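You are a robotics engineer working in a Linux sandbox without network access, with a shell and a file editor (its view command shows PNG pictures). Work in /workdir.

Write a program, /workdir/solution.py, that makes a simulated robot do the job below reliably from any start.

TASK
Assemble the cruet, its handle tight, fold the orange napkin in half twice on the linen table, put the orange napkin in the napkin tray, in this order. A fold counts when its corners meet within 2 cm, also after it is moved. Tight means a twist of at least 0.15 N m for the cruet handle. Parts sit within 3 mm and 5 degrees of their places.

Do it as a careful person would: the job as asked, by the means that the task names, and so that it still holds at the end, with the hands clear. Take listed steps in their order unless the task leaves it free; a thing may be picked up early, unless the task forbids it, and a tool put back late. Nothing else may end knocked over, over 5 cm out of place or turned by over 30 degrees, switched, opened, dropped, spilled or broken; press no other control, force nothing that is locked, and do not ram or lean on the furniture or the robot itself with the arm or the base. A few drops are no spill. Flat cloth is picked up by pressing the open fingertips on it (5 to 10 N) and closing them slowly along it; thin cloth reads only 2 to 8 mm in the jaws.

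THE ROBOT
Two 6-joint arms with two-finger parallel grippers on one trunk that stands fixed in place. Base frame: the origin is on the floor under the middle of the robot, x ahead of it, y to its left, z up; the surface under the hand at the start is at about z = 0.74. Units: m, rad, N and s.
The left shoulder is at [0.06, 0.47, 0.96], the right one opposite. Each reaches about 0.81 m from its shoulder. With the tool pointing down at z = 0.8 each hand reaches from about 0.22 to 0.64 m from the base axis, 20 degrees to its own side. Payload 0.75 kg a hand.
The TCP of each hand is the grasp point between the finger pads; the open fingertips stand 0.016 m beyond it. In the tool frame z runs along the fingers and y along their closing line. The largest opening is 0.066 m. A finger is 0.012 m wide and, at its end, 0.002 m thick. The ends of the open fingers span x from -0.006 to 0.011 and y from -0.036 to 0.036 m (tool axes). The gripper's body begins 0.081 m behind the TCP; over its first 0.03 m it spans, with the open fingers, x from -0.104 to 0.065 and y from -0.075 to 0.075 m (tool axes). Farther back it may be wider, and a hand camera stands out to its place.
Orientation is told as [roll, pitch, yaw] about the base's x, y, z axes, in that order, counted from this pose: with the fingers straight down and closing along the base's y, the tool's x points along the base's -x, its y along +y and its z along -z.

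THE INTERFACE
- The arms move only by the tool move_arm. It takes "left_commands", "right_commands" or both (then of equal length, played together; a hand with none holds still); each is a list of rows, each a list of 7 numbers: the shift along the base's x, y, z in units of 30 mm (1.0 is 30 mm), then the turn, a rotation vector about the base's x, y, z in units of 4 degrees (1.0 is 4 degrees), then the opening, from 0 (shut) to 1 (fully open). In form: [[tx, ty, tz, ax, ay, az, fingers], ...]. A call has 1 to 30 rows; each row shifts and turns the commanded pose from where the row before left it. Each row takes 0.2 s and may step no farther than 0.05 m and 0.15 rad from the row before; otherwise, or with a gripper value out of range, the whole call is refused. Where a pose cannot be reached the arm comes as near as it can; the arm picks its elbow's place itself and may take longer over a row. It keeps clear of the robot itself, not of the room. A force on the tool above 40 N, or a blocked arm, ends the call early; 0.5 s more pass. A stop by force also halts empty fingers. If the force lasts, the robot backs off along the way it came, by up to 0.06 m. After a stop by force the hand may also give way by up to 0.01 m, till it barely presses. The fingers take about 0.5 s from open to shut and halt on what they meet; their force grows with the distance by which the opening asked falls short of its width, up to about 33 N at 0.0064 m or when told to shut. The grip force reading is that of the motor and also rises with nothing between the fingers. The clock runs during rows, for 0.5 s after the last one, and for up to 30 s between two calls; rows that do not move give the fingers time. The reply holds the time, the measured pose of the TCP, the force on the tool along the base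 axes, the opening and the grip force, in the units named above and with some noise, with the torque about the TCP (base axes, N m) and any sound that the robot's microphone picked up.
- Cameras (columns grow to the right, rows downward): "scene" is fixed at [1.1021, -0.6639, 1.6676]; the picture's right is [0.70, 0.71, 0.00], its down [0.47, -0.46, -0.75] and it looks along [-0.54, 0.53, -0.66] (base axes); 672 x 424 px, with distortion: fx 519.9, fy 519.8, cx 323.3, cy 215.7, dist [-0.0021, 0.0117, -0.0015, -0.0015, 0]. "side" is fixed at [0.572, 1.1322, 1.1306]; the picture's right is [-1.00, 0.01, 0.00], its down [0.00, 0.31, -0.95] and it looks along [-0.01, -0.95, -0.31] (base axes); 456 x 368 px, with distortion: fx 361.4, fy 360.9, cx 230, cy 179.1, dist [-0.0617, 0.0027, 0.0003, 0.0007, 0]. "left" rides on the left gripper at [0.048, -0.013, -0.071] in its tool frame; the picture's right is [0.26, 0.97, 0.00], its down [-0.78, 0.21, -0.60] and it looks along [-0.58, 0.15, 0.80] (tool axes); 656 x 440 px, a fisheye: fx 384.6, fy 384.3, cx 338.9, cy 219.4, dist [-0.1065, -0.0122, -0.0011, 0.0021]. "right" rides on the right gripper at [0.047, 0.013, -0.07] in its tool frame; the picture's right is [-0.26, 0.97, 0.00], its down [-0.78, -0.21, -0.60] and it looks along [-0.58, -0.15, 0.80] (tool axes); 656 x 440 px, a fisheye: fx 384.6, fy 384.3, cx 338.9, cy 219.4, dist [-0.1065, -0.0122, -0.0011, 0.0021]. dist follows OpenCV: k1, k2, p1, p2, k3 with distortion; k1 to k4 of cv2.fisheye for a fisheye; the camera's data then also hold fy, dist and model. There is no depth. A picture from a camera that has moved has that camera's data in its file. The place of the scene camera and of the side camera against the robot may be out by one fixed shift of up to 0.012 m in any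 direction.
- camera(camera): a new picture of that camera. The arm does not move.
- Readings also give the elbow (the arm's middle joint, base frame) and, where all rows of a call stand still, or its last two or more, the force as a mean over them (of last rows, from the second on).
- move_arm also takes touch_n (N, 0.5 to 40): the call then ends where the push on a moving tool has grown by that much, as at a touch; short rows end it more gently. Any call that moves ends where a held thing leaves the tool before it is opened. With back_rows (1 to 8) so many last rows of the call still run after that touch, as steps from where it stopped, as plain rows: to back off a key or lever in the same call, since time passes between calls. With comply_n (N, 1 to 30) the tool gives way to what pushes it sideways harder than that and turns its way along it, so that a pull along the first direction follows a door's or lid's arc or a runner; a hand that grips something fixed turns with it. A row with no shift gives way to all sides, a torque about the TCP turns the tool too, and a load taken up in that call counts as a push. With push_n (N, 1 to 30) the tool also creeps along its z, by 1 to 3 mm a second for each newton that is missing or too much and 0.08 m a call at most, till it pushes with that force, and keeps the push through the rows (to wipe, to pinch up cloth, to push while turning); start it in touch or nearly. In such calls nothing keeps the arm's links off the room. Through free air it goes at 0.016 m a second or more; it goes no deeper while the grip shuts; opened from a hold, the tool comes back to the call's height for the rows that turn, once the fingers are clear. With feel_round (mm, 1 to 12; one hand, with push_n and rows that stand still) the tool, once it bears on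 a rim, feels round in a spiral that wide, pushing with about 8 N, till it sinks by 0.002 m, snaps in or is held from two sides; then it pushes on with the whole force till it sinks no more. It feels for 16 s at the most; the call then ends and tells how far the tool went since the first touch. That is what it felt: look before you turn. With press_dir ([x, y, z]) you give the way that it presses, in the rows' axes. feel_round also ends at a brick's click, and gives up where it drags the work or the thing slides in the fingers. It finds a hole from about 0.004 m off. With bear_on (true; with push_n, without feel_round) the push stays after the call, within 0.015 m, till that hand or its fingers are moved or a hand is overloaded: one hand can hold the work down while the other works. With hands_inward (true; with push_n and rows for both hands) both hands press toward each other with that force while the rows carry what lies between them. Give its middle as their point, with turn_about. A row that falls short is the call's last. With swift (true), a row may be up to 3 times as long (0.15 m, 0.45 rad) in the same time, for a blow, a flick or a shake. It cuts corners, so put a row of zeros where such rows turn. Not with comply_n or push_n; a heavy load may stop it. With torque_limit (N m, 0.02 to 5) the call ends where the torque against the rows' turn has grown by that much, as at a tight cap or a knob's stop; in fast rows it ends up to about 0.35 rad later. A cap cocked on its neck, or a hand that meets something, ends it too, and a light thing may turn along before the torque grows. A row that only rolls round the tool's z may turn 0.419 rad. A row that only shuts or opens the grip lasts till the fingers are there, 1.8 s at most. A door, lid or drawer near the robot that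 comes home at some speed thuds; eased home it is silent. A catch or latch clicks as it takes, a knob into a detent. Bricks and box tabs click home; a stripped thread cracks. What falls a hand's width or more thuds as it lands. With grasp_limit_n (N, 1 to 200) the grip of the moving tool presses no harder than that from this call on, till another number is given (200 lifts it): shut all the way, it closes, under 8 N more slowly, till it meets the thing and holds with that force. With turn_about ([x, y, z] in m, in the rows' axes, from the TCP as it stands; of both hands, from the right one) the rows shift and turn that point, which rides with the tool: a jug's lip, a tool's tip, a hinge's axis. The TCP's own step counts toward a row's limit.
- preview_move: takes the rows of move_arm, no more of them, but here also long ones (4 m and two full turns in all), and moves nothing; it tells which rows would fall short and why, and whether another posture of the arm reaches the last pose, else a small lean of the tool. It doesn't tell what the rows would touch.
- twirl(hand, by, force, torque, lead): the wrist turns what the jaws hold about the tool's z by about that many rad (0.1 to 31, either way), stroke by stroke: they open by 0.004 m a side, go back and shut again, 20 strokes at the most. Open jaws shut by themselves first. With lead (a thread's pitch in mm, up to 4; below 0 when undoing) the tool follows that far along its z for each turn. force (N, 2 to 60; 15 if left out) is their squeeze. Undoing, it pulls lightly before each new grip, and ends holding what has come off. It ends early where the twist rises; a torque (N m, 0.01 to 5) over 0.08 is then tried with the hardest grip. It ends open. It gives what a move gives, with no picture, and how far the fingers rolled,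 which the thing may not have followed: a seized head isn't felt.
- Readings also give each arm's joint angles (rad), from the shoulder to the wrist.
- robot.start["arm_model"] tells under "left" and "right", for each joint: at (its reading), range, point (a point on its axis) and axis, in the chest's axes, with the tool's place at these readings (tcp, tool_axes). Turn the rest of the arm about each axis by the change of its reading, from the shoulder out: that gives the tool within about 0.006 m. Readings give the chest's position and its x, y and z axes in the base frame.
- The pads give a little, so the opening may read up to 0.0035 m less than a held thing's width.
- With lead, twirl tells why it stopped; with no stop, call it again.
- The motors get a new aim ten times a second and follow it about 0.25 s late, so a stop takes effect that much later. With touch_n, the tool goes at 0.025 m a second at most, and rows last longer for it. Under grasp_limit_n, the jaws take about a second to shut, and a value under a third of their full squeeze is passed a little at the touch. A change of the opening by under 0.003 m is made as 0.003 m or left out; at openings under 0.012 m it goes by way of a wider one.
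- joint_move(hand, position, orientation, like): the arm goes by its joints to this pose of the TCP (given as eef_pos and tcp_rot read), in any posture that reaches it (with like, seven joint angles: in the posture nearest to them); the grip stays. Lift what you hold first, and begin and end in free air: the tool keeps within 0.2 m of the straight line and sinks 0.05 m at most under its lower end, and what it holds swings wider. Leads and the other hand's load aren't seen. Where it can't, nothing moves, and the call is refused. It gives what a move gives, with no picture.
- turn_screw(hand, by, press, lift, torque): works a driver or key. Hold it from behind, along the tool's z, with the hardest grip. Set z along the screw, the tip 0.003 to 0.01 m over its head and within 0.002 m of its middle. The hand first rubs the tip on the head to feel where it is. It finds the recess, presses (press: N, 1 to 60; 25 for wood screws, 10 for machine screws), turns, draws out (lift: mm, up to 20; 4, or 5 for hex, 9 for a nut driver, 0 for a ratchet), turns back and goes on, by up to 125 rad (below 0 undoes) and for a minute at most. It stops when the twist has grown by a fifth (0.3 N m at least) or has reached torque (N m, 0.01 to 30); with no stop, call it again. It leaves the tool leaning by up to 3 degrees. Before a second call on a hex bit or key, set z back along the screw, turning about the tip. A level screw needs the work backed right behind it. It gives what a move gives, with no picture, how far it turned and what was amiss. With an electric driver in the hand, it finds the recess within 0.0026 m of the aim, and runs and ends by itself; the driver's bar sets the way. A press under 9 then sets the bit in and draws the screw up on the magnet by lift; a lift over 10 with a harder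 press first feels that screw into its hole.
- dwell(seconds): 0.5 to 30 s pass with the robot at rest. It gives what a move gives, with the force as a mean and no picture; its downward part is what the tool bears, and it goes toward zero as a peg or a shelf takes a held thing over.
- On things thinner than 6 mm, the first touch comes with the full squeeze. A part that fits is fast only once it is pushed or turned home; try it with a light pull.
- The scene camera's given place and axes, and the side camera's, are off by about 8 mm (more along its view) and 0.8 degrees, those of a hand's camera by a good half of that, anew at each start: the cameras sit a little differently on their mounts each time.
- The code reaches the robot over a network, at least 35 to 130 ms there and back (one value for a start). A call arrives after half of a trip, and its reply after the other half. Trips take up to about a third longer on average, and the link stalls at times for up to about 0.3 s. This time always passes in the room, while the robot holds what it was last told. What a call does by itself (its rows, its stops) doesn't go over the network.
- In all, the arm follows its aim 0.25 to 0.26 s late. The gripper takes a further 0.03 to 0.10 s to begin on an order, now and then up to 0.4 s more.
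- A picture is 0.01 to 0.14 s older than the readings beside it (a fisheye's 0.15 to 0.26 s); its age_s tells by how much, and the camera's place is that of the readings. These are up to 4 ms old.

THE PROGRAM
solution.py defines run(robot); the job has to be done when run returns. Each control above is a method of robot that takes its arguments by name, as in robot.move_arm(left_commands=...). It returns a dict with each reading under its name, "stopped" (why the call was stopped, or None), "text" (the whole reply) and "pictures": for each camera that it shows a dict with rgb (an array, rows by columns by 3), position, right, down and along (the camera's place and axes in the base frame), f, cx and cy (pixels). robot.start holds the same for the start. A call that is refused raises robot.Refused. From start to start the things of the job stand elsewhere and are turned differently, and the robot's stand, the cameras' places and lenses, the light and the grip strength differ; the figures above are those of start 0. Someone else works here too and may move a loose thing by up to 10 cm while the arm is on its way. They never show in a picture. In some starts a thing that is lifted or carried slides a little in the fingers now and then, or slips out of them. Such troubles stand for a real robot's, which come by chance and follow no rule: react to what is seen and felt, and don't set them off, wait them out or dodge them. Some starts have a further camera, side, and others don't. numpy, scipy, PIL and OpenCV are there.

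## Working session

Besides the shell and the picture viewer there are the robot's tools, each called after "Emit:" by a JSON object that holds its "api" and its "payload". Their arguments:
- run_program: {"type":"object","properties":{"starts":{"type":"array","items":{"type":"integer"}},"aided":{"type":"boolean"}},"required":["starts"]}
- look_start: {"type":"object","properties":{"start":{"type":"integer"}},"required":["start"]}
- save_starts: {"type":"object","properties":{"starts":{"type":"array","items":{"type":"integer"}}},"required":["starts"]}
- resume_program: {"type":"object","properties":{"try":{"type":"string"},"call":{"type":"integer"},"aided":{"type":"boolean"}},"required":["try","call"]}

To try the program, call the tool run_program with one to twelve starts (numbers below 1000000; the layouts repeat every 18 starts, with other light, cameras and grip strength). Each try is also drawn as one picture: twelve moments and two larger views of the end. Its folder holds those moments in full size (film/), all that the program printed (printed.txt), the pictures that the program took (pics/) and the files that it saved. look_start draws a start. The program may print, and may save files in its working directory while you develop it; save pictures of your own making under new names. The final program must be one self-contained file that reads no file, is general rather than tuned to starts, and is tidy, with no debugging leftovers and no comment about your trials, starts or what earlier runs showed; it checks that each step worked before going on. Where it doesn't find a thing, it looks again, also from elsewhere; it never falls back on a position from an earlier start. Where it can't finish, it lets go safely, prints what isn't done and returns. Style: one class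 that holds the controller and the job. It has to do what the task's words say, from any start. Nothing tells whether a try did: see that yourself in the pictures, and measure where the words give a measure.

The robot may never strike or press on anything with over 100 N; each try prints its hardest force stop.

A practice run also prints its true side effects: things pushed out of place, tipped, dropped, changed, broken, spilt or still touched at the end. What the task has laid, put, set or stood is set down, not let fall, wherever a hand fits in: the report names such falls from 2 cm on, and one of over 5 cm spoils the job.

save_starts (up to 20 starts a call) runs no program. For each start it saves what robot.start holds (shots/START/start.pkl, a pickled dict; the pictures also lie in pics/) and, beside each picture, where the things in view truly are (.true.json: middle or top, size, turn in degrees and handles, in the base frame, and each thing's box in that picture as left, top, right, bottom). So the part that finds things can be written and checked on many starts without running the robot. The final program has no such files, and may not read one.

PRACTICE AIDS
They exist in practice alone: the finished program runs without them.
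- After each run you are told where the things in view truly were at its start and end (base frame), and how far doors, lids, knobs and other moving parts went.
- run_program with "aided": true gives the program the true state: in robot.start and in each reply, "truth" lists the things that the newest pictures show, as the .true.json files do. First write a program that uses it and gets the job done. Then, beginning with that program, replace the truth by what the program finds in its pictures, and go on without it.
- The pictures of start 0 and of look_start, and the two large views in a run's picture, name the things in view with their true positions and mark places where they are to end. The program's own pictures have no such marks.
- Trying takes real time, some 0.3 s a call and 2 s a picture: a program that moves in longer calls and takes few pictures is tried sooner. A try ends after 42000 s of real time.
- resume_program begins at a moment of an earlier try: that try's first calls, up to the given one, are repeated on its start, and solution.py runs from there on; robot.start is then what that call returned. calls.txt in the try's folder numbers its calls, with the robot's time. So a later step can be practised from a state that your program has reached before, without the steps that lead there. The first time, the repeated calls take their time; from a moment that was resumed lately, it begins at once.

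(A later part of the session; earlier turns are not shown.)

View /workdir/tmp/m.png

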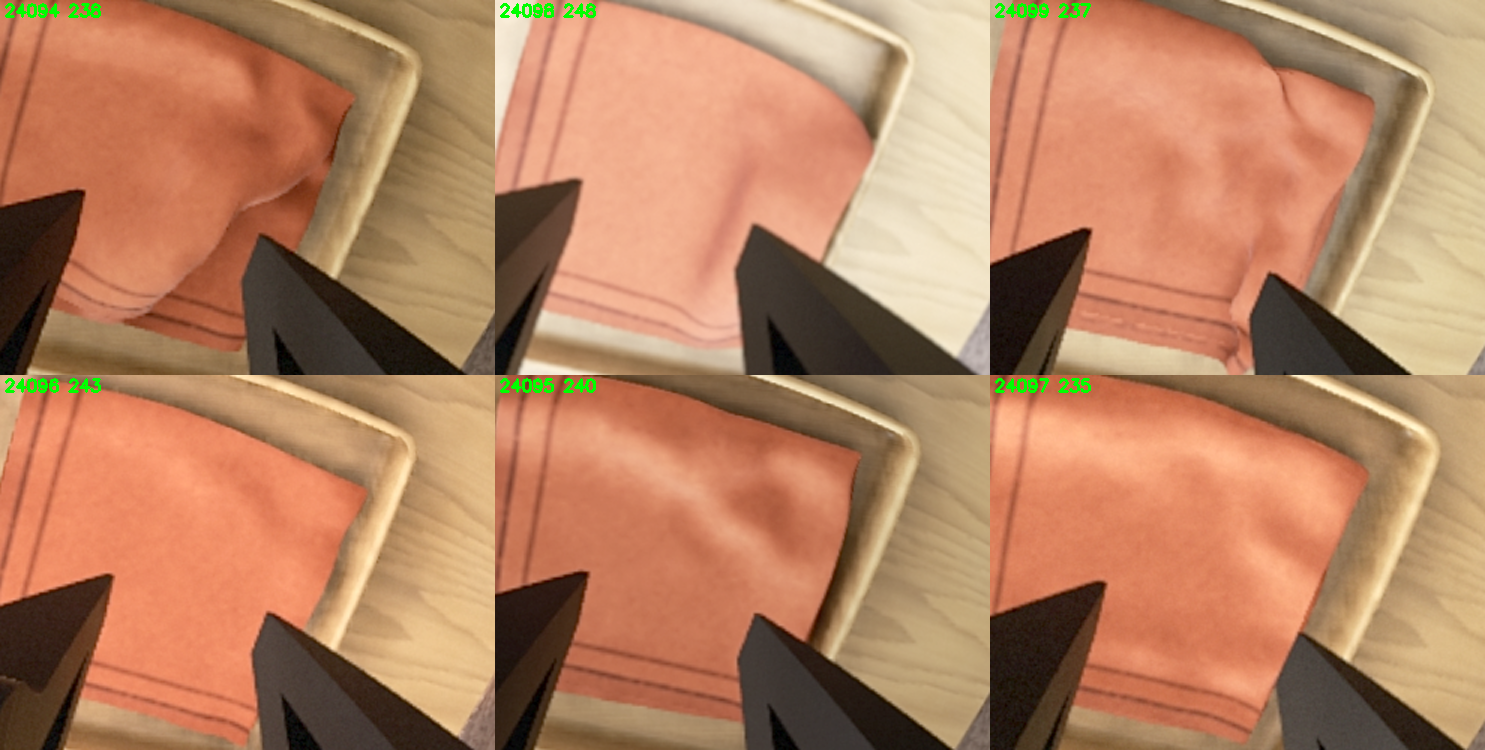

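```bash
cd /workdir && wc -l src/*.py && cat src/70_napkin.py
```

```text
  164 src/10_head.py
  439 src/20_geom.py
  283 src/30_control.py
  151 src/40_see.py
   50 src/45_survey.py
  305 src/50_cruet.py
   43 src/60_napkin_see.py
  364 src/70_napkin.py
   29 src/80_run.py
 1828 total

    # ---- Taking hold of cloth ----

    def press(self, hand, pose):
        """Go down from a pose until the fingertips press with about 7 N; returns the place that they are kept from."""
        self.settle(hand, pose, TIPS, 0.0015)
        level, depth = self.tips(hand)[2], 0.012
        for _ in range(4):
            self.lower(hand, depth, step=0.004)
            level -= depth
            depth = 0.0045 - (self.tips(hand)[2] - level)
            if depth < 0.0008:
                break
        return at_height(self.tips(hand), level)

    def outward(self, hand, place):
        return bearing(heading(place - self.arms[hand].true.points[0]))

    def shut(self, hand, poses, openings):
        """Shut the fingers slowly on the napkin while the hand goes through poses."""
        self.taken[hand] = poses[-1]
        if self.follow({hand: poses}, rest=5, openings=openings):
            self.set_opening([hand], 0, rows=6)
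            self.reset_aim(hand)

    def pinch(self, hand, poses, openings, give=0.0):
        """Press the fingertips down from the first pose and shut them slowly, along the others."""
        (place, tool), self.arms[hand].opening = poses[0], openings[0]
        self.move({hand: (place + 0.06 * UP, tool)})
        self.check_unmoved([hand])
        self.move({hand: (place + 0.005 * UP, tool)}, step=0.02)
        shift = self.press(hand, poses[0]) - place - tool @ TIPS + give - 0.003 * self.outward(hand, place)
        self.shut(hand, [(place + shift, tool) for place, tool in poses], openings)
        self.check_hold([hand])

    def nip(self, hand, spot, yaw):
        """Pinch up a pleat that runs along yaw."""
        self.pinch(hand, [self.tips_at(hand, spot + 0.009 * UP, pointing_down(yaw))] * 7, np.linspace(0.044, 0, 7))

    def scoop(self, hand, spot, yaw, tilts):
        """Take up an edge on the left of yaw: one finger rests on a spot while the other sweeps the edge up to it."""
        openings = np.linspace(0.064, 0, 9)
        poses = [self.tips_at(hand, off(Record(origin=spot, yaw=yaw), 0, opening / 2, 0.01),
                              turn(-tilt * bearing(yaw)) @ pointing_down(yaw))
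                 for opening, tilt in zip(openings, np.linspace(*tilts, 9))]
        self.pinch(hand, poses, openings, 0.003 * bearing(yaw - np.pi / 2))

    def spade_pose(self, hand, corner, style, ahead, aside, height=0.006, progress=1.0, swivel=0.0):
        """The pose with one finger slanting above the other, the lower one's tip ahead and inboard of a corner."""
        slant, roll = [style.side * np.interp(progress, (0, 1), angles) for angles in (style.slants, style.rolls)]
        tool = pitched(hand, corner.yaw - slant - style.side * swivel, style.pitch - swivel / 8, 0.0, style.spin - roll)
        tips = off(corner, ahead, -style.side * aside, height) + (style.opening / 2 + 0.002) * upper_side(tool)
        return tips - tool @ TIPS, tool

    def slip_under(self, hand, corner, style, entry):
        """Slip the lower finger under a raised edge, so far from its corner, and slide it to where it is to grip."""
        self.arms[hand].opening = style.opening
        goals = [{hand: self.spade_pose(hand, corner, style, *point)} for point in (
            (-0.02, entry - 0.008, 0.035, 0), (-0.022, entry, style.height, 0), (0.018, entry, style.height, 0),
            (0.018, max(entry - 0.04, style.grip[1]), 0.006, 0.67), style.grip)]
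        self.move(*goals[:2])
        self.move(*goals[2:], step=0.01)

    def margin(self, hand, corner, style):
        """How far the cloth reaches outward from the lower finger; somewhat too far if its edge is out of sight."""
        (ahead, aside), outward = style.grip, np.arange(0, 0.045, 0.001)
        line = np.array([[off(corner, ahead + 0.01, style.side * (out - aside), 0.007) for out in outward]])
        votes = cloth_votes(self.look(hand), line)[0]
        return outward[votes > 0].max(initial=0 if (votes < 0).any() else aside + 0.009)

    def grip_corner(self, hand, corner, style):
        """Shift along the edge that lies on the lower finger until its corner is where it should be, and grip."""
        for _ in range(5):
            excess = self.margin(hand, corner, style) - style.grip[1]
            shift = 0.0 if -0.0125 < excess < 0.0055 else excess
            if shift:
                corner.origin = off(corner, 0, style.side * shift)
                self.move({hand: self.spade_pose(hand, corner, style, *style.grip)}, step=0.005)
            if shift <= 0:
                break
        self.grips[hand] = Record(margin=style.grip[1] + excess - shift, spin=style.spin)
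        self.shut_on_lower_finger(hand, corner, style)

    def shut_on_lower_finger(self, hand, corner, style):
        place, tool = self.spade_pose(hand, corner, style, *style.grip, swivel=style.swivel)
        if style.swivel:
            self.move({hand: (place, tool)}, step=0.01)
        openings = np.linspace(style.opening, 0, 7)
        self.shut(hand, [(place + (opening - style.opening) / 2 * upper_side(tool), tool) for opening in openings], openings)

    def hover(self, hand, corner, style, height):
        spot = off(corner, 0, style.side * (height - 0.05), height)
        self.move({hand: self.holding(hand, spot, pitched(hand, corner.yaw, 0.15, style.lean, style.spin))}, step=0.035)

    def find_corner(self, hand, corner, style):
        """The place of a corner, seen from close above."""
        edges, self.arms[hand].opening = [(0.06, 0), (0, 0), (0, -0.04 * style.side)][::style.side], OPENING
        self.hover(hand, corner, style, 0.06)
        seen = fit_edges([self.look(hand)], corner, edges, 0.05, 0.5)
        if not seen:
            raise Missed("a corner of the napkin is not where it should be")
        return seen.origin

    def take_corner(self, hand, corner, style, raised_points):
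        """Grip a corner flat, by way of the point of its hem that the other hand raises for each try."""
        for closeness, raised in zip((1.0, 0.85), raised_points):
            place = self.find_corner(hand, corner, style)
            corner = Record(origin=place, yaw=heading(raised - place) + style.side * np.pi / 2)
            self.check_hold(set(HANDS) - {hand})
            self.slip_under(hand, corner, style, norm((raised - place)[:2]) - closeness * style.gap)
            self.grip_corner(hand, corner, style)
            if self.holds_cloth(hand):
                return corner
            self.lift_off([hand])
        raise Missed("a corner of the napkin could not be gripped")

    def holding(self, hand, spot, tool, way=None):
        """The pose with the fingertips at a spot, leaning that way, or from the shoulder, as far as it takes to reach."""
        axis = np.cross(self.outward(hand, spot) if way is None else way, UP)
        poses = [(spot - leaning @ TIPS, leaning) for leaning in (turn(lean * axis) @ tool for lean in np.arange(0, 1.1, 0.03))]
        return next((pose for pose in poses if self.reaches(hand, pose)), poses[-1])

    def holds_cloth(self, hand):
        return 0.0008 < self.width(hand) < 0.014

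    def check_hold(self, hands):
        if not all(map(self.holds_cloth, hands)):
            raise Missed("the napkin is not in the fingers")

    def drop_flaps(self, poses, way, width):
        """Open the hands with the fingers on the cloth's side at rest, so that the held corners fall flat that way."""
        openings = np.linspace(0, width, 5)
        paths = {}
        for hand, (place, tool) in poses.items():
            aside = at_height(tool[:, 1] * np.sign(tool[:, 1] @ way), abs(tool[2, 1]))
            paths[hand] = [self.holding(hand, place + tool @ TIPS + opening / 2 * aside, tool) for opening in openings]
        self.follow(paths, rest=3, openings=openings)
        self.lift_off(poses, 0.004 * way)

    def lift_off(self, hands, shift=0.0):
        self.move(*[{hand: self.holding(hand, self.tips(hand) + shift + rise * UP, self.pose(hand)[1]) for hand in hands}
                    for rise in (0.005, 0.08)], step=0.015)

    def let_go(self, hands):
        self.set_opening(hands, 0.06)
        self.lift_off(hands)

    def set_down(self):
        """Take what the hands hold of the napkin back to where they took it, let it go and draw the hands out."""
        poses = {hand: (place + 0.025 * UP, tool) for hand, (place, tool) in self.taken.items()
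                 if self.arms[hand].opening == 0 and self.holds_cloth(hand)}
        for hand in set(HANDS) - set(poses):
            self.draw_out(hand)
        if poses:
            self.move(poses, step=0.015)
            self.set_opening(poses, 0.055)
        for hand in poses:
            self.draw_out(hand)

    def draw_out(self, hand):
        self.lift_off([hand], -0.045 * at_height(self.pose(hand)[1][:, 2], 0))

    # ---- Folding the napkin ----

    def slide_napkin(self, hem):
        """Draw the open napkin by its leading half until its near hem lies where both hands can slip under it."""
        def at(hand, frame, height):
            spot = off(frame, 0.255 if shift[0] > -0.015 else 0.06, 0.135 * SIDE[hand], height)
            return self.tips_at(hand, spot, pointing_down(heading(self.outward(hand, spot))))

        shift, spin = OPEN_HEM.origin - hem.origin, OPEN_HEM.yaw - hem.yaw
        self.set_opening(HANDS, 0.015, rows=1)
        self.move({hand: at(hand, hem, 0.07) for hand in HANDS})
        self.check_unmoved(HANDS)
        self.move({hand: at(hand, hem, 0.02) for hand in HANDS})
        frames = [Record(origin=hem.origin + t * shift, yaw=hem.yaw + t * spin) for t in np.linspace(0, 1, 20)]
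        levels = {hand: self.press(hand, at(hand, hem, 0.01))[2] - TABLE_Z for hand in HANDS}
        self.follow({hand: [at(hand, frame, levels[hand]) for frame in frames] for hand in HANDS}, push_n=4)
        self.lift_off(HANDS)

    def take_hem(self, hem):
        """Take the near hem by its corners: each hand in turn raises it for the other."""
        self.nip("left", off(hem, 0.012), hem.yaw)
        tool = turn(-0.65 * bearing(hem.yaw)) @ pointing_down(hem.yaw - 0.25)
        self.move({"left": self.holding("left", off(hem, 0.02, 0, 0.06), tool)}, step=0.015)
        corner = Record(origin=off(hem, -0.015, -0.135), yaw=hem.yaw - 0.1)
        self.take_corner("right", corner, UNDER_PLEAT, repeat(off(hem, 0.008)))
        self.let_go(["left"])
        corner = Record(origin=off(hem, -0.035, 0.12), yaw=hem.yaw + 0.14)
        self.hover("left", corner, UNDER_CORNER, 0.1)
        self.take_corner("left", corner, UNDER_CORNER, self.raise_corner(hem))

    def raise_corner(self, hem):
        """Hold the right corner up so that the hem hangs taut from it, farther out each time."""
        for aside in (0.147, 0.175):
            spot = off(hem, 0.04, self.grips["right"].margin - aside, 0.16)
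            self.move({"right": self.holding("right", spot, pitched("right", 0.3, -0.1, 0.3))})
            yield spot - 0.022 * bearing(hem.yaw)

    def off_centre(self):
        """How far left of the held hem's middle the middle between the hands is."""
        return (self.grips["right"].margin - self.grips["left"].margin) / 2

    def hem_poses(self, hem, ahead, height, pitch=0.0, lean=0.28):
        """Poses that hold the hem by its corners, ahead of the line on which it is to lie."""
        return {hand: self.holding(hand, off(hem, ahead, self.off_centre() + SIDE[hand] * self.span / 2, height),
                                   pitched(hand, hem.yaw, pitch, lean, grip.spin), bearing(hem.yaw) if pitch < 0 else None)
                for hand, grip in self.grips.items()}

    def lower_hem(self, hem, by_corners=True):
        """The hem that lies on the table under the hands, found by its corners or else by its line alone."""
        views = [self.look(camera) for camera in ("scene", *HANDS)]
        if by_corners:
            return fit_edges(views, hem, [(0.04, HALF), (0, HALF), (0, -HALF), (0.04, -HALF)], 0.03, 0.12) or hem
        line = fit_edges(views, hem, [(0, HALF - 0.02), (0, 0.02 - HALF)], 0.03, 0.08) or hem
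        return Record(origin=off(hem, (line.origin - hem.origin) @ bearing(line.yaw)), yaw=line.yaw)

    def stretch(self, hem, length, *point):
        """Part the hands until the edge between them holds them back."""
        for self.span in length - sum(grip.margin for grip in self.grips.values()) + np.arange(-0.012, 0.05, 0.007):
            self.move(self.hem_poses(hem, *point), step=0.018, rest=2)
            lag = self.span - norm(self.tips("left") - self.tips("right"))
            if lag > 0.005:
                break
        self.span -= lag - 0.002
        self.check_hold(HANDS)

    def hang(self):
        """Lift the napkin over the place where it is to lie; the taut hem tells how far from its corner the left holds."""
        self.stretch(OPEN_HEM, 2 * HALF, 0.05, 0.13)
        self.grips["left"].margin = 2 * HALF + 0.01 - self.span - self.grips["right"].margin
        self.move(self.hem_poses(OPEN_HEM, 0.09, 0.35), self.hem_poses(FOLDED_HEM, -0.02, 0.35), step=0.02, rest=10)

    def lay_leg(self, hem, leg):
        """Lead the held hem along a leg that is aimed at the lower hem; returns the last poses."""
        aim = Record(origin=off(hem, *HEM_AIM[:2]), yaw=hem.yaw + HEM_AIM[2])
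        path = [self.hem_poses(aim, *point) for point in leg]
        self.move(*path, step=0.012)
        self.check_hold(HANDS)
        return path[-1]

    def lay_folded(self):
        """Lay the lower half of the hanging napkin down and bring the upper half back, anew if that drags it along."""
        hem = Record(origin=off(FOLDED_HEM, 0.003, -0.008), yaw=FOLDED_HEM.yaw + 0.015)
        self.lay_leg(hem, LAYING_OUT)
        hem = self.lower_hem(hem, by_corners=False)
        for leg in (LAYING_BACK, LAYING_ANEW, LAYING_ANEW):
            self.lay_leg(hem, leg)
            before = self.lower_hem(hem)
            poses = self.lay_leg(before, LAYING_DOWN)
            limit = Record(origin=off(before, -0.014), yaw=before.yaw)
            hem = self.lower_hem(limit)
            if all((off(hem, 0, left) - limit.origin) @ bearing(limit.yaw) > -0.001 for left in (-HALF, HALF)):
                break
        self.drop_flaps(poses, -bearing(before.yaw), 0.04)

    def take_crease(self, strip):
        """The right hand raises the middle of the first fold for the left to grip its near end, which is returned."""
        crease = Record(origin=strip.corners[0], yaw=strip.yaw - np.pi / 2)
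        self.nip("right", off(crease, next(self.insets), 0.165), crease.yaw + np.pi)
        tool = turn(-0.5 * bearing(crease.yaw)) @ pointing_down(crease.yaw + np.pi)
        self.move({"right": self.holding("right", off(crease, 0.016, 0.165, 0.06), tool)}, step=0.015)
        corner = Record(origin=off(crease, -0.028, 0.04), yaw=crease.yaw - 0.15)
        corner = self.take_corner("left", corner, UNDER_CREASE, repeat(off(crease, 0.008, 0.165)))
        self.let_go(["right"])
        return Record(origin=corner.origin, yaw=strip.yaw - 0.14)

    def take_pair(self, fold):
        """The left hand raises the strip's end for the right to grip its two open corners, which are returned."""
        pair, top = Record(origin=off(fold, -0.012, -0.17), yaw=fold.yaw), off(fold, 0.02, -0.044, 0.058)
        self.hover("right", pair, UNDER_FOLD, 0.08)
        self.move({"left": self.holding("left", top, pitched("left", fold.yaw - 1.45, 0.8, 0.0, np.pi))}, step=0.01)
        place = self.take_corner("right", pair, UNDER_FOLD, repeat(top - 0.02 * bearing(fold.yaw))).origin
        return Record(origin=place, yaw=fold.yaw)

    def regrip_fold(self, fold, pair):
        """The left hand lets the fold go and grips its corner from the strip's end, which the right now raises."""
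        tool = pitched("right", pair.yaw + UNDER_FOLD.slants[1] + UNDER_FOLD.swivel, 0.7, 0.0, -0.1)
        poses = {"left": self.holding("left", off(fold, 0.012, -0.035, 0.025), self.pose("left")[1])}
        self.move({"right": self.holding("right", off(pair, 0.025, 0.024, 0.02), tool), **poses}, step=0.01)
        self.drop_flaps(poses, bearing(fold.yaw + np.pi / 2), 0.06)
        fold = Record(origin=off(fold, -0.02, -0.012), yaw=fold.yaw)
        self.hover("left", fold, UNDER_PAIR, 0.08)
        self.move({"right": self.holding("right", off(pair, 0.03, 0.046, 0.06), tool)}, step=0.01)
        self.check_lifted("right", off(pair, 0.025, 0.012), off(pair, 0.025, 0.042))
        self.take_corner("left", fold, UNDER_PAIR, repeat(off(pair, 0.01, 0.046)))

    def far_end(self, end, radius):
        """The strip's end that lies on the table, found by its two free corners."""
        half = STRIP / 2
        views, pair = [self.look(camera) for camera in ("scene", *HANDS)], Record(origin=off(end, 0, -half), yaw=end.yaw)
        pair = fit_edges(views, pair, [(-0.08, 0), (0, 0), (0, 0.16)], radius, 4 * radius) or pair
        return Record(origin=off(pair, *END_AIM), yaw=pair.yaw + 0.01)

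    def flip_end(self):
        """Draw the strip within reach by its near end and turn that end over onto the far one."""
        end = FAR_END
        self.stretch(end, STRIP, -0.17, 0.09, 0.2, 0.42)
        if self.span > STRIP - 0.022:
            raise Missed("the napkin's layers have parted")
        for leg, radius in zip(FLIPPING, (0.0, 0.07, 0.03)):
            self.check_hold(HANDS)
            end = self.far_end(end, radius) if radius else end
            self.move(*[self.hem_poses(end, *point, 0.42) for point in leg], step=0.012)
        self.drop_flaps(self.hem_poses(end, *FLIPPING[-1][-1], 0.42), bearing(end.yaw), 0.04)

    def near_hem(self):
        napkin = self.find_napkin(SPREAD)
        return Record(origin=napkin.corners[:2].mean(0), yaw=heading(napkin.corners[0] - napkin.corners[1]) - np.pi / 2)

    def first_fold(self):
        hem = self.near_hem()
        for slack in (0.015, 0.03):
            if norm(hem.origin - OPEN_HEM.origin) > slack or abs(hem.yaw - OPEN_HEM.yaw) > 3.5 * slack:
                self.slide_napkin(hem)
                hem = self.near_hem()
        self.take_hem(hem)
        self.hang()
        self.lay_folded()
        self.find_napkin(HALVED)

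    def second_fold(self):
        fold = self.take_crease(self.find_napkin(HALVED))
        self.regrip_fold(fold, self.take_pair(fold))
        self.flip_end()
        self.find_napkin(QUARTERED)

    # ---- Putting the napkin away ----

    def take_side(self, square):
        """Grip all layers flat at the middle of the first fold, which the right hand raises by the second."""
        spine = Record(origin=square.corners[0], yaw=square.yaw)
        side = Record(origin=off(spine, HALF), yaw=spine.yaw - np.pi / 2)
        self.scoop("right", off(spine, 0.045, -0.028), spine.yaw + np.pi / 2, (0.04, 0.08))
        self.move({"right": self.holding("right", off(spine, 0.04, -0.035, 0.055), pitched("right", spine.yaw, 0.55, 0.4))}, step=0.01)
        self.move({"left": self.spade_pose("left", side, UNDER_SIDE, -0.08, 0.06, 0.12)}, step=0.035)
        self.slip_under("left", side, UNDER_SIDE, 0.105)
        self.move({"right": self.holding("right", off(spine, 0.04, -0.035, 0.02), pitched("right", spine.yaw, 0.55, 0.4))}, step=0.01)
        self.shut_on_lower_finger("left", side, UNDER_SIDE)
        self.check_hold(["left"])
        self.drop_flaps({"right": self.pose("right")}, -bearing(spine.yaw), 0.05)
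        self.move({"right": self.holding("right", off(spine, 0, -0.25, 0.22), pointing_down(0.9))}, step=0.04)
        return side

    def lay_in_tray(self, side, tray):
        """Draw the folded napkin over the tray's rim and lay it down on the floor of the tray."""
        def at(spot, yaw, pitch):
            return {"left": self.holding("left", spot, pitched("left", yaw, pitch, 0.0, UNDER_SIDE.spin))}

        path = [at(off(tray, ahead, 0, height), tray.yaw - np.pi, pitch) for ahead, height, pitch in CARRYING]
        self.move(at(self.tips("left") + 0.03 * UP, side.yaw, 0.7), *path, step=0.012)
        self.drop_flaps(path[-1], bearing(tray.yaw), 0.03)

    def put_away(self):
        tray = self.find_tray()
        side = self.take_side(self.find_napkin(QUARTERED))
        again = square_rim([self.look("scene")], tray.origin)
        if again and again.merit > SURE and norm(again.origin - tray.origin) > 0.025:
            tray = again
        self.lay_in_tray(side, tray)
        inside = (self.find_napkin(QUARTERED).points - tray.origin) @ turn(UP * tray.yaw)[:, :2]
        if np.mean(np.abs(inside).max(1) < RIM / 2) < 0.95:
            raise Unfinished("the napkin is not within the tray's rim")
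```

```bash
cd /workdir && cat src/10_head.py src/80_run.py; cat build.sh; cat dev/lint.py; cat dev/ed.py
```

```text
"""Assemble the cruet, fold the orange napkin twice and lay it in the napkin tray."""
import re
from itertools import cycle, repeat
from types import SimpleNamespace as Record

import cv2
import numpy as np
from scipy.optimize import least_squares
from scipy.spatial.transform import Rotation

HANDS = ("left", "right")
UP = np.array([0.0, 0.0, 1.0])
UPRIGHT = np.eye(3)
FINGERS_DOWN = np.diag([-1.0, 1.0, -1.0])
JOINTS = [0, 1, 3, 4, 5, 6]           # the readings that belong to real joints
OPENING = 0.066
TIP = 0.016                           # fingertips beyond the TCP
TIPS = np.array([0.0033, 0, TIP])     # their middle, in the tool frame
TABLE_Z = 0.74
TRAY_Z = TABLE_Z + 0.004              # floor of the cruet tray
CLOTH_Z = TABLE_Z + 0.001
SIDE = {"left": 1, "right": -1}

# A joint rests off its aim by its sag and its friction; both grow with gravity's lever (m).
SAG = np.array([0.0, 0.026, 0.018, 0.063, 0.040, 0.0])
FRICTION = np.array([0.0045, 0.001, 0.0, 0.0033, 0.0024, 0.0057])
FRICTION_BY_LEVER = np.array([0.0, 0.0154, 0.028, 0.058, 0.018, 0.0])

# How far an arm may be from its model (joints, shift, base tilt, turn of its camera), and the scene camera.
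ARM_DOUBT = np.r_[np.radians([1.2, 0.5, 0.5, 3, 3, 3]), [0.004] * 3, np.radians([0.3, 0.3, 0.4, 0.4, 0.4])]
SCENE_DOUBT = np.r_[[0.01] * 3, [0.012] * 3]

# How far a thing's place (3) and turn (3) may be from where it is expected.
ROUGH = [0.02, 0.02, 0.01, 0.06, 0.06, 0.2]
STANDING = [0.01, 0.01, 0.0015, 0.002, 0.002, 0.1]
FALLEN = [0.01, 0.01, 0.001, 0.015, 0.015, 0.2]
GRIPPED = [0.005, 0.001, 0.005, 0.004, 0.04, 0.001]

# Merits of a match between a shape and a picture.
LIKELY, SURE = 0.45, 0.6
NO_MATCH = Record(merit=0.0)

# Straight edges of a finger's silhouette and two convex blocks that cover it:
# tool frame, y counted outward from the pad.
FINGER_EDGES = np.array([[(15.48, 17.39, -20), (8.2, 1.69, 16)],
                         [(7.5, 0.07, 15.86), (-1, 0.07, 15.86)],
                         [(-1.62, 0.07, 15.86), (-15.74, 3.94, -25)]]) / 1000
FINGER_BLOCKS = np.array([
    [(8.5, 0, 16), (-2, 0, 16), (8.5, 2, 16), (-2, 2, 16),
     (20, 5, -42), (20, 28, -42), (-22, 5, -42), (-22, 28, -42)],
    [(-22, 5, -42), (-22, 30, -42), (28, 6, -45), (28, 32, -45),
     (28, 7, -64), (28, 32, -64), (-32, 8, -70), (-32, 45, -70)]]) / 1000


def turned_shape(solids, circles, rims=()):
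    """A thing made of upright tubes (x, y, inner r, outer r, z0, z1) with circular edges (x, y, r, z)."""
    return Record(solids=np.array(solids) / 1000, circles=np.array([*rims, *circles]) / 1000, rims=len(rims))


def cruet_part(colour, seat, height, grip_z, waist, shape, profile):
    """seat: its place on the stand; grip_z, waist: the heights at which it is gripped standing and fallen over;
    shape, profile: its edges from above and from the side."""
    return Record(colour=colour, seat=np.array(seat), height=height, grip_z=grip_z, waist=waist,
                  shape=shape, profile=profile, radius=shape.solids[0, 3])


def pot(colour, x, y, r):
    body, shoulder, cap = (0, 0, 0, r, 0, 46), (0, 0, 0, 0.9 * r, 47, 50.5), (0, 0, 0, 0.8 * r, 52, 58)
    cap_edges = [(0, 0, 0.8 * r, 58), (0, 0, 0.8 * r, 52)]
    return cruet_part(colour, (x, y, 0.012), 0.062, 0.02, 0.025,
                      turned_shape([body, cap], cap_edges + [(0, 0, r, 46), (0, 0, r, 1.3)]),
                      turned_shape([body, shoulder, cap], cap_edges + [(0, 0, r, 0.8)]))


COLUMN = turned_shape([(0, 0, 0, 10.3, 0, 55)], [(0, 0, 10.3, 55), (0, 0, 3.1, 55), (0, 0, 10.3, 0)])
HANDLE = turned_shape([(0, 0, 0, 12.5, 20, 35.7), (0, 0, 0, 11, 0, 10.5), (0, 0, 0, 9, 36, 39)],
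                      [(0, 0, 12.5, 35.7), (0, 0, 12.5, 20), (0, 0, 11, 10.5), (0, 0, 11, 0)])
HANDLE_PROFILE = turned_shape([(0, 0, 0, 12.7, 21.5, 36), (0, 0, 0, 10.8, 0, 12.3), (0, 0, 0, 4.5, 12.3, 19)],
                              [(0, 0, 12.7, 36), (0, 0, 12.7, 21.5), (0, 0, 10.8, 12.3), (0, 0, 10.8, 0)])
PARTS = {"column": cruet_part("brown", (0, 0, 0.012), 0.055, 0.02, 0.028, COLUMN, COLUMN),
         "handle": cruet_part("gold", (0, 0, 0.067), 0.041, 0.007, 0.026, HANDLE, HANDLE_PROFILE),
         "mustard": pot("gold", -0.0333, -0.0333, 23.9), "oregano": pot("green", -0.0333, 0.0333, 18.4),
         "pepper": pot("black", 0.0333, 0.0333, 20.9), "salt": pot("white", 0.0333, -0.0333, 16)}
POTS = ("mustard", "oregano", "pepper", "salt")
RINGS = [(*PARTS[name].seat[:2] * 1000, PARTS[name].radius * 1000 + 4) for name in POTS]
RING_Z = 0.024
ROD_Z = 0.078
THREAD_Z = 0.070
CLEAR_Z = TRAY_Z + ROD_Z + 0.013      # above all of the cruet but its fitted handle
STAND_RADIUS = 0.0764
STAND = turned_shape(
    [(0, 0, 0, 76.4, 9, 12), (0, 0, 0, 2.8, 12, 76)] + [(x, y, r - 3.5, r, 12, 24) for x, y, r in RINGS],
    [(0, 0, 76.4, 12.3)] + [(x, y, r - inset, z) for x, y, r in RINGS for inset, z in ((3.5, 24), (0, 12.3), (3.5, 12))],
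    [(x, y, r, 24) for x, y, r in RINGS])
BRASS = np.array([0.3, 0.7, -0.8])    # colour weights under which a ring's rim stands out

# Where a fallen part is stood up again: on the open table, with the hand tipping square to the arm.
RIGHTING = Record(origin=np.array([0.42, -0.06, CLOTH_Z]), yaw=-0.72, lean=0.87)

# Strokes that screw the handle on; for the last one the pads, which hold best, lie on its knob.
RUN_DOWN = Record(angle=4.0, step=0.135, grip_z=0.01, push=0.003, torque=0.06)
NIP_UP = Record(angle=0.6, step=0.03, grip_z=0.022, push=0.007, torque=0.22)
TIGHT = 0.15

HALF = 0.177                          # of the napkin's side
RIM, RIM_Z = 0.23, TABLE_Z + 0.03     # the napkin tray's rim

# Where the arms reach well: the middle of the open napkin's near hem and of the folded one's, each facing
# into the cloth, and the point to which the strip's end is drawn before it is turned over.
OPEN_HEM = Record(origin=np.array([0.352, -0.01, CLOTH_Z]), yaw=0.0)
FOLDED_HEM = Record(origin=np.array([0.445, -0.118, CLOTH_Z]), yaw=1.02)
FAR_END = Record(origin=np.array([0.48, -0.05, CLOTH_Z]), yaw=-0.25)
STRIP = 0.168

# How the napkin lies after no, one and two folds.
SPREAD = Record(name="open", size=(2 * HALF, 2 * HALF), yaw=OPEN_HEM.yaw)
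HALVED = Record(name="folded in half", size=(2 * HALF, HALF), yaw=FOLDED_HEM.yaw - np.pi / 2)
QUARTERED = Record(name="folded twice", size=(HALF, HALF), yaw=FAR_END.yaw)

# Cloth gives as it is laid, so a held hem is aimed this far off the lower one (ahead, left, turn), and a held end
# with its middle this far off the lower end's open corners.
HEM_AIM = (-0.003, -0.005, 0.0)
END_AIM = (0.011, 0.084)


def under(side, slants, rolls, gap=0.03, opening=0.06, height=0.005, grip=(0.025, 0.024), swivel=0.0, lean=0.0,
          pitch=0.78, spin=0.0):
    """A way to slip the lower finger under a raised edge.

    side: of the corner, 1 for the edge's left end; slants, rolls: of the hand against the edge, as it enters and as it
    grips; gap: from the raised point; height: of the lower finger's tip; grip: how far from the corner's two edges;
    swivel: further slant for the grip; lean: of the hand as it looks for the corner; pitch, spin: of the tool."""
    return Record(**locals())


UNDER_PLEAT = under(-1, (0.65, 0.25), (0.5, 0.0), opening=0.055)
UNDER_CORNER = under(1, (0.78, 0.3), (0.6, 0.0), gap=0.074, opening=OPENING, height=0.007)
UNDER_CREASE = under(-1, (0.7, 0.45), (0.5, 0.0), opening=0.055, grip=(0.026, 0.021), pitch=0.7, spin=np.pi)
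UNDER_FOLD = under(-1, (0.78, 0.5), (0.8, 0.0), gap=0.008, height=0.006, grip=(0.022, 0.024), swivel=0.65)
UNDER_PAIR = under(1, (0.79, 0.79), (0.55, 0.55), grip=(0.022, 0.024), lean=0.35, pitch=0.7, spin=np.pi)
UNDER_SIDE = under(1, (0.28, 0.0), (0.35, 0.0), opening=0.055, grip=(0.028, 0.085), spin=np.pi)

# How far from its crease the first fold is pinched up, try by try.
INSETS = (0.008, 0.012, 0.005)

# Paths of the fingertips (ahead, height, pitch and the left hand's roll), with a look before each new leg.
LAYING_OUT = ((-0.02, 0.342), (0.06, 0.292), (0.16, 0.19, 0.1))
LAYING_BACK = ((0.175, 0.128, 0.2), (0.125, 0.09, 0.5), (0.065, 0.035, 0.4, 0.1))
LAYING_ANEW = ((0.1, 0.085, 0.4), (0.165, 0.16, 0.15), (0.165, 0.135, 0.2), (0.12, 0.1, 0.5), (0.065, 0.043, 0.4, 0.1))
LAYING_DOWN = ((0.029, 0.012, 0.15),)
FLIPPING = (((-0.205, 0.17, -0.15),),
            ((-0.168, 0.158, -0.35), (-0.1, 0.092, -0.5), (-0.07, 0.06, -0.5)),
            ((-0.038, 0.022, -0.55), (-0.024, 0.006, -0.55)))
CARRYING = ((-0.17, 0.085, 0.7), (-0.06, 0.08, 0.7), (0.02, 0.05, 0.6), (0.05, 0.014, 0.3))


class Unfinished(Exception):
    """A step that could not be done."""


class Missed(Unfinished):
    """A try at the napkin that failed and may be made again."""


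    # ---- The whole job ----

    def persist(self, step):
        """Do a step, beginning anew when the napkin was missed."""
        for attempts_left in (3, 2, 1, 0):
            try:
                return step()
            except Missed:
                if not attempts_left:
                    raise
                self.set_down()

    def run(self):
        steps = [("looking round", self.survey), ("assembling the cruet", self.assemble_cruet),
                 ("the napkin's first fold", self.first_fold), ("its second fold", self.second_fold),
                 ("putting it in the napkin tray", self.put_away)]
        try:
            while steps:
                self.persist(steps[0][1])
                steps.pop(0)
            print("The cruet is assembled and the folded napkin lies in its tray.")
        except (Unfinished, self.robot.Refused) as trouble:
            print(f"Stopped because {trouble}. Not done: {', '.join(name for name, _ in steps)}.")
            self.set_down()
        self.stand_back()


def run(robot):
    Job(robot).run()
#!/bin/bash
cd /workdir; cat src/*.py > job.py; python3 -c "import ast;ast.parse(open('job.py').read())"
python3 dev/lint.py
import sys,ast,builtins,re; sys.path.insert(0,'/workdir')
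import job
src=open('/workdir/job.py').read(); tree=ast.parse(src)
import symtable
def walk(t):
    for s in t.get_symbols():
        if t.get_name()!='top' and s.is_global() and s.is_referenced() and not hasattr(job,s.get_name()) and not hasattr(builtins,s.get_name()): print('UNDEFINED',s.get_name(),'in',t.get_name())
    for c in t.get_children(): walk(c)
walk(symtable.symtable(src,'job','exec'))
st={n.attr for n in ast.walk(tree) if isinstance(n,ast.Attribute) and isinstance(n.ctx,ast.Store)}
for n in set(re.findall(r'self\.(\w+)',src)):
    if not hasattr(job.Job,n) and n not in st: print('NO ATTR',n)
if len(sys.argv)>1:
    for n in [k for k in list(vars(job))+list(vars(job.Job)) if not k.startswith('__')]:
        if len(re.findall(r'\b'+n+r'\b',src))<2: print('unused',n)
    for i,l in enumerate(src.split('\n')):
        if len(l)>120: print('long',i+1)
def sub(p,a,b):
    p='/workdir/src/'+p; s=open(p).read(); assert s.count(a)>=1,(p,a); open(p,'w').write(s.replace(a,b))
def between(p,a,b,new):
    p='/workdir/src/'+p; s=open(p).read(); i=s.index(a); k=s.index(b,i+1) if b else len(s); open(p,'w').write(s[:i]+new+s[k:])
```

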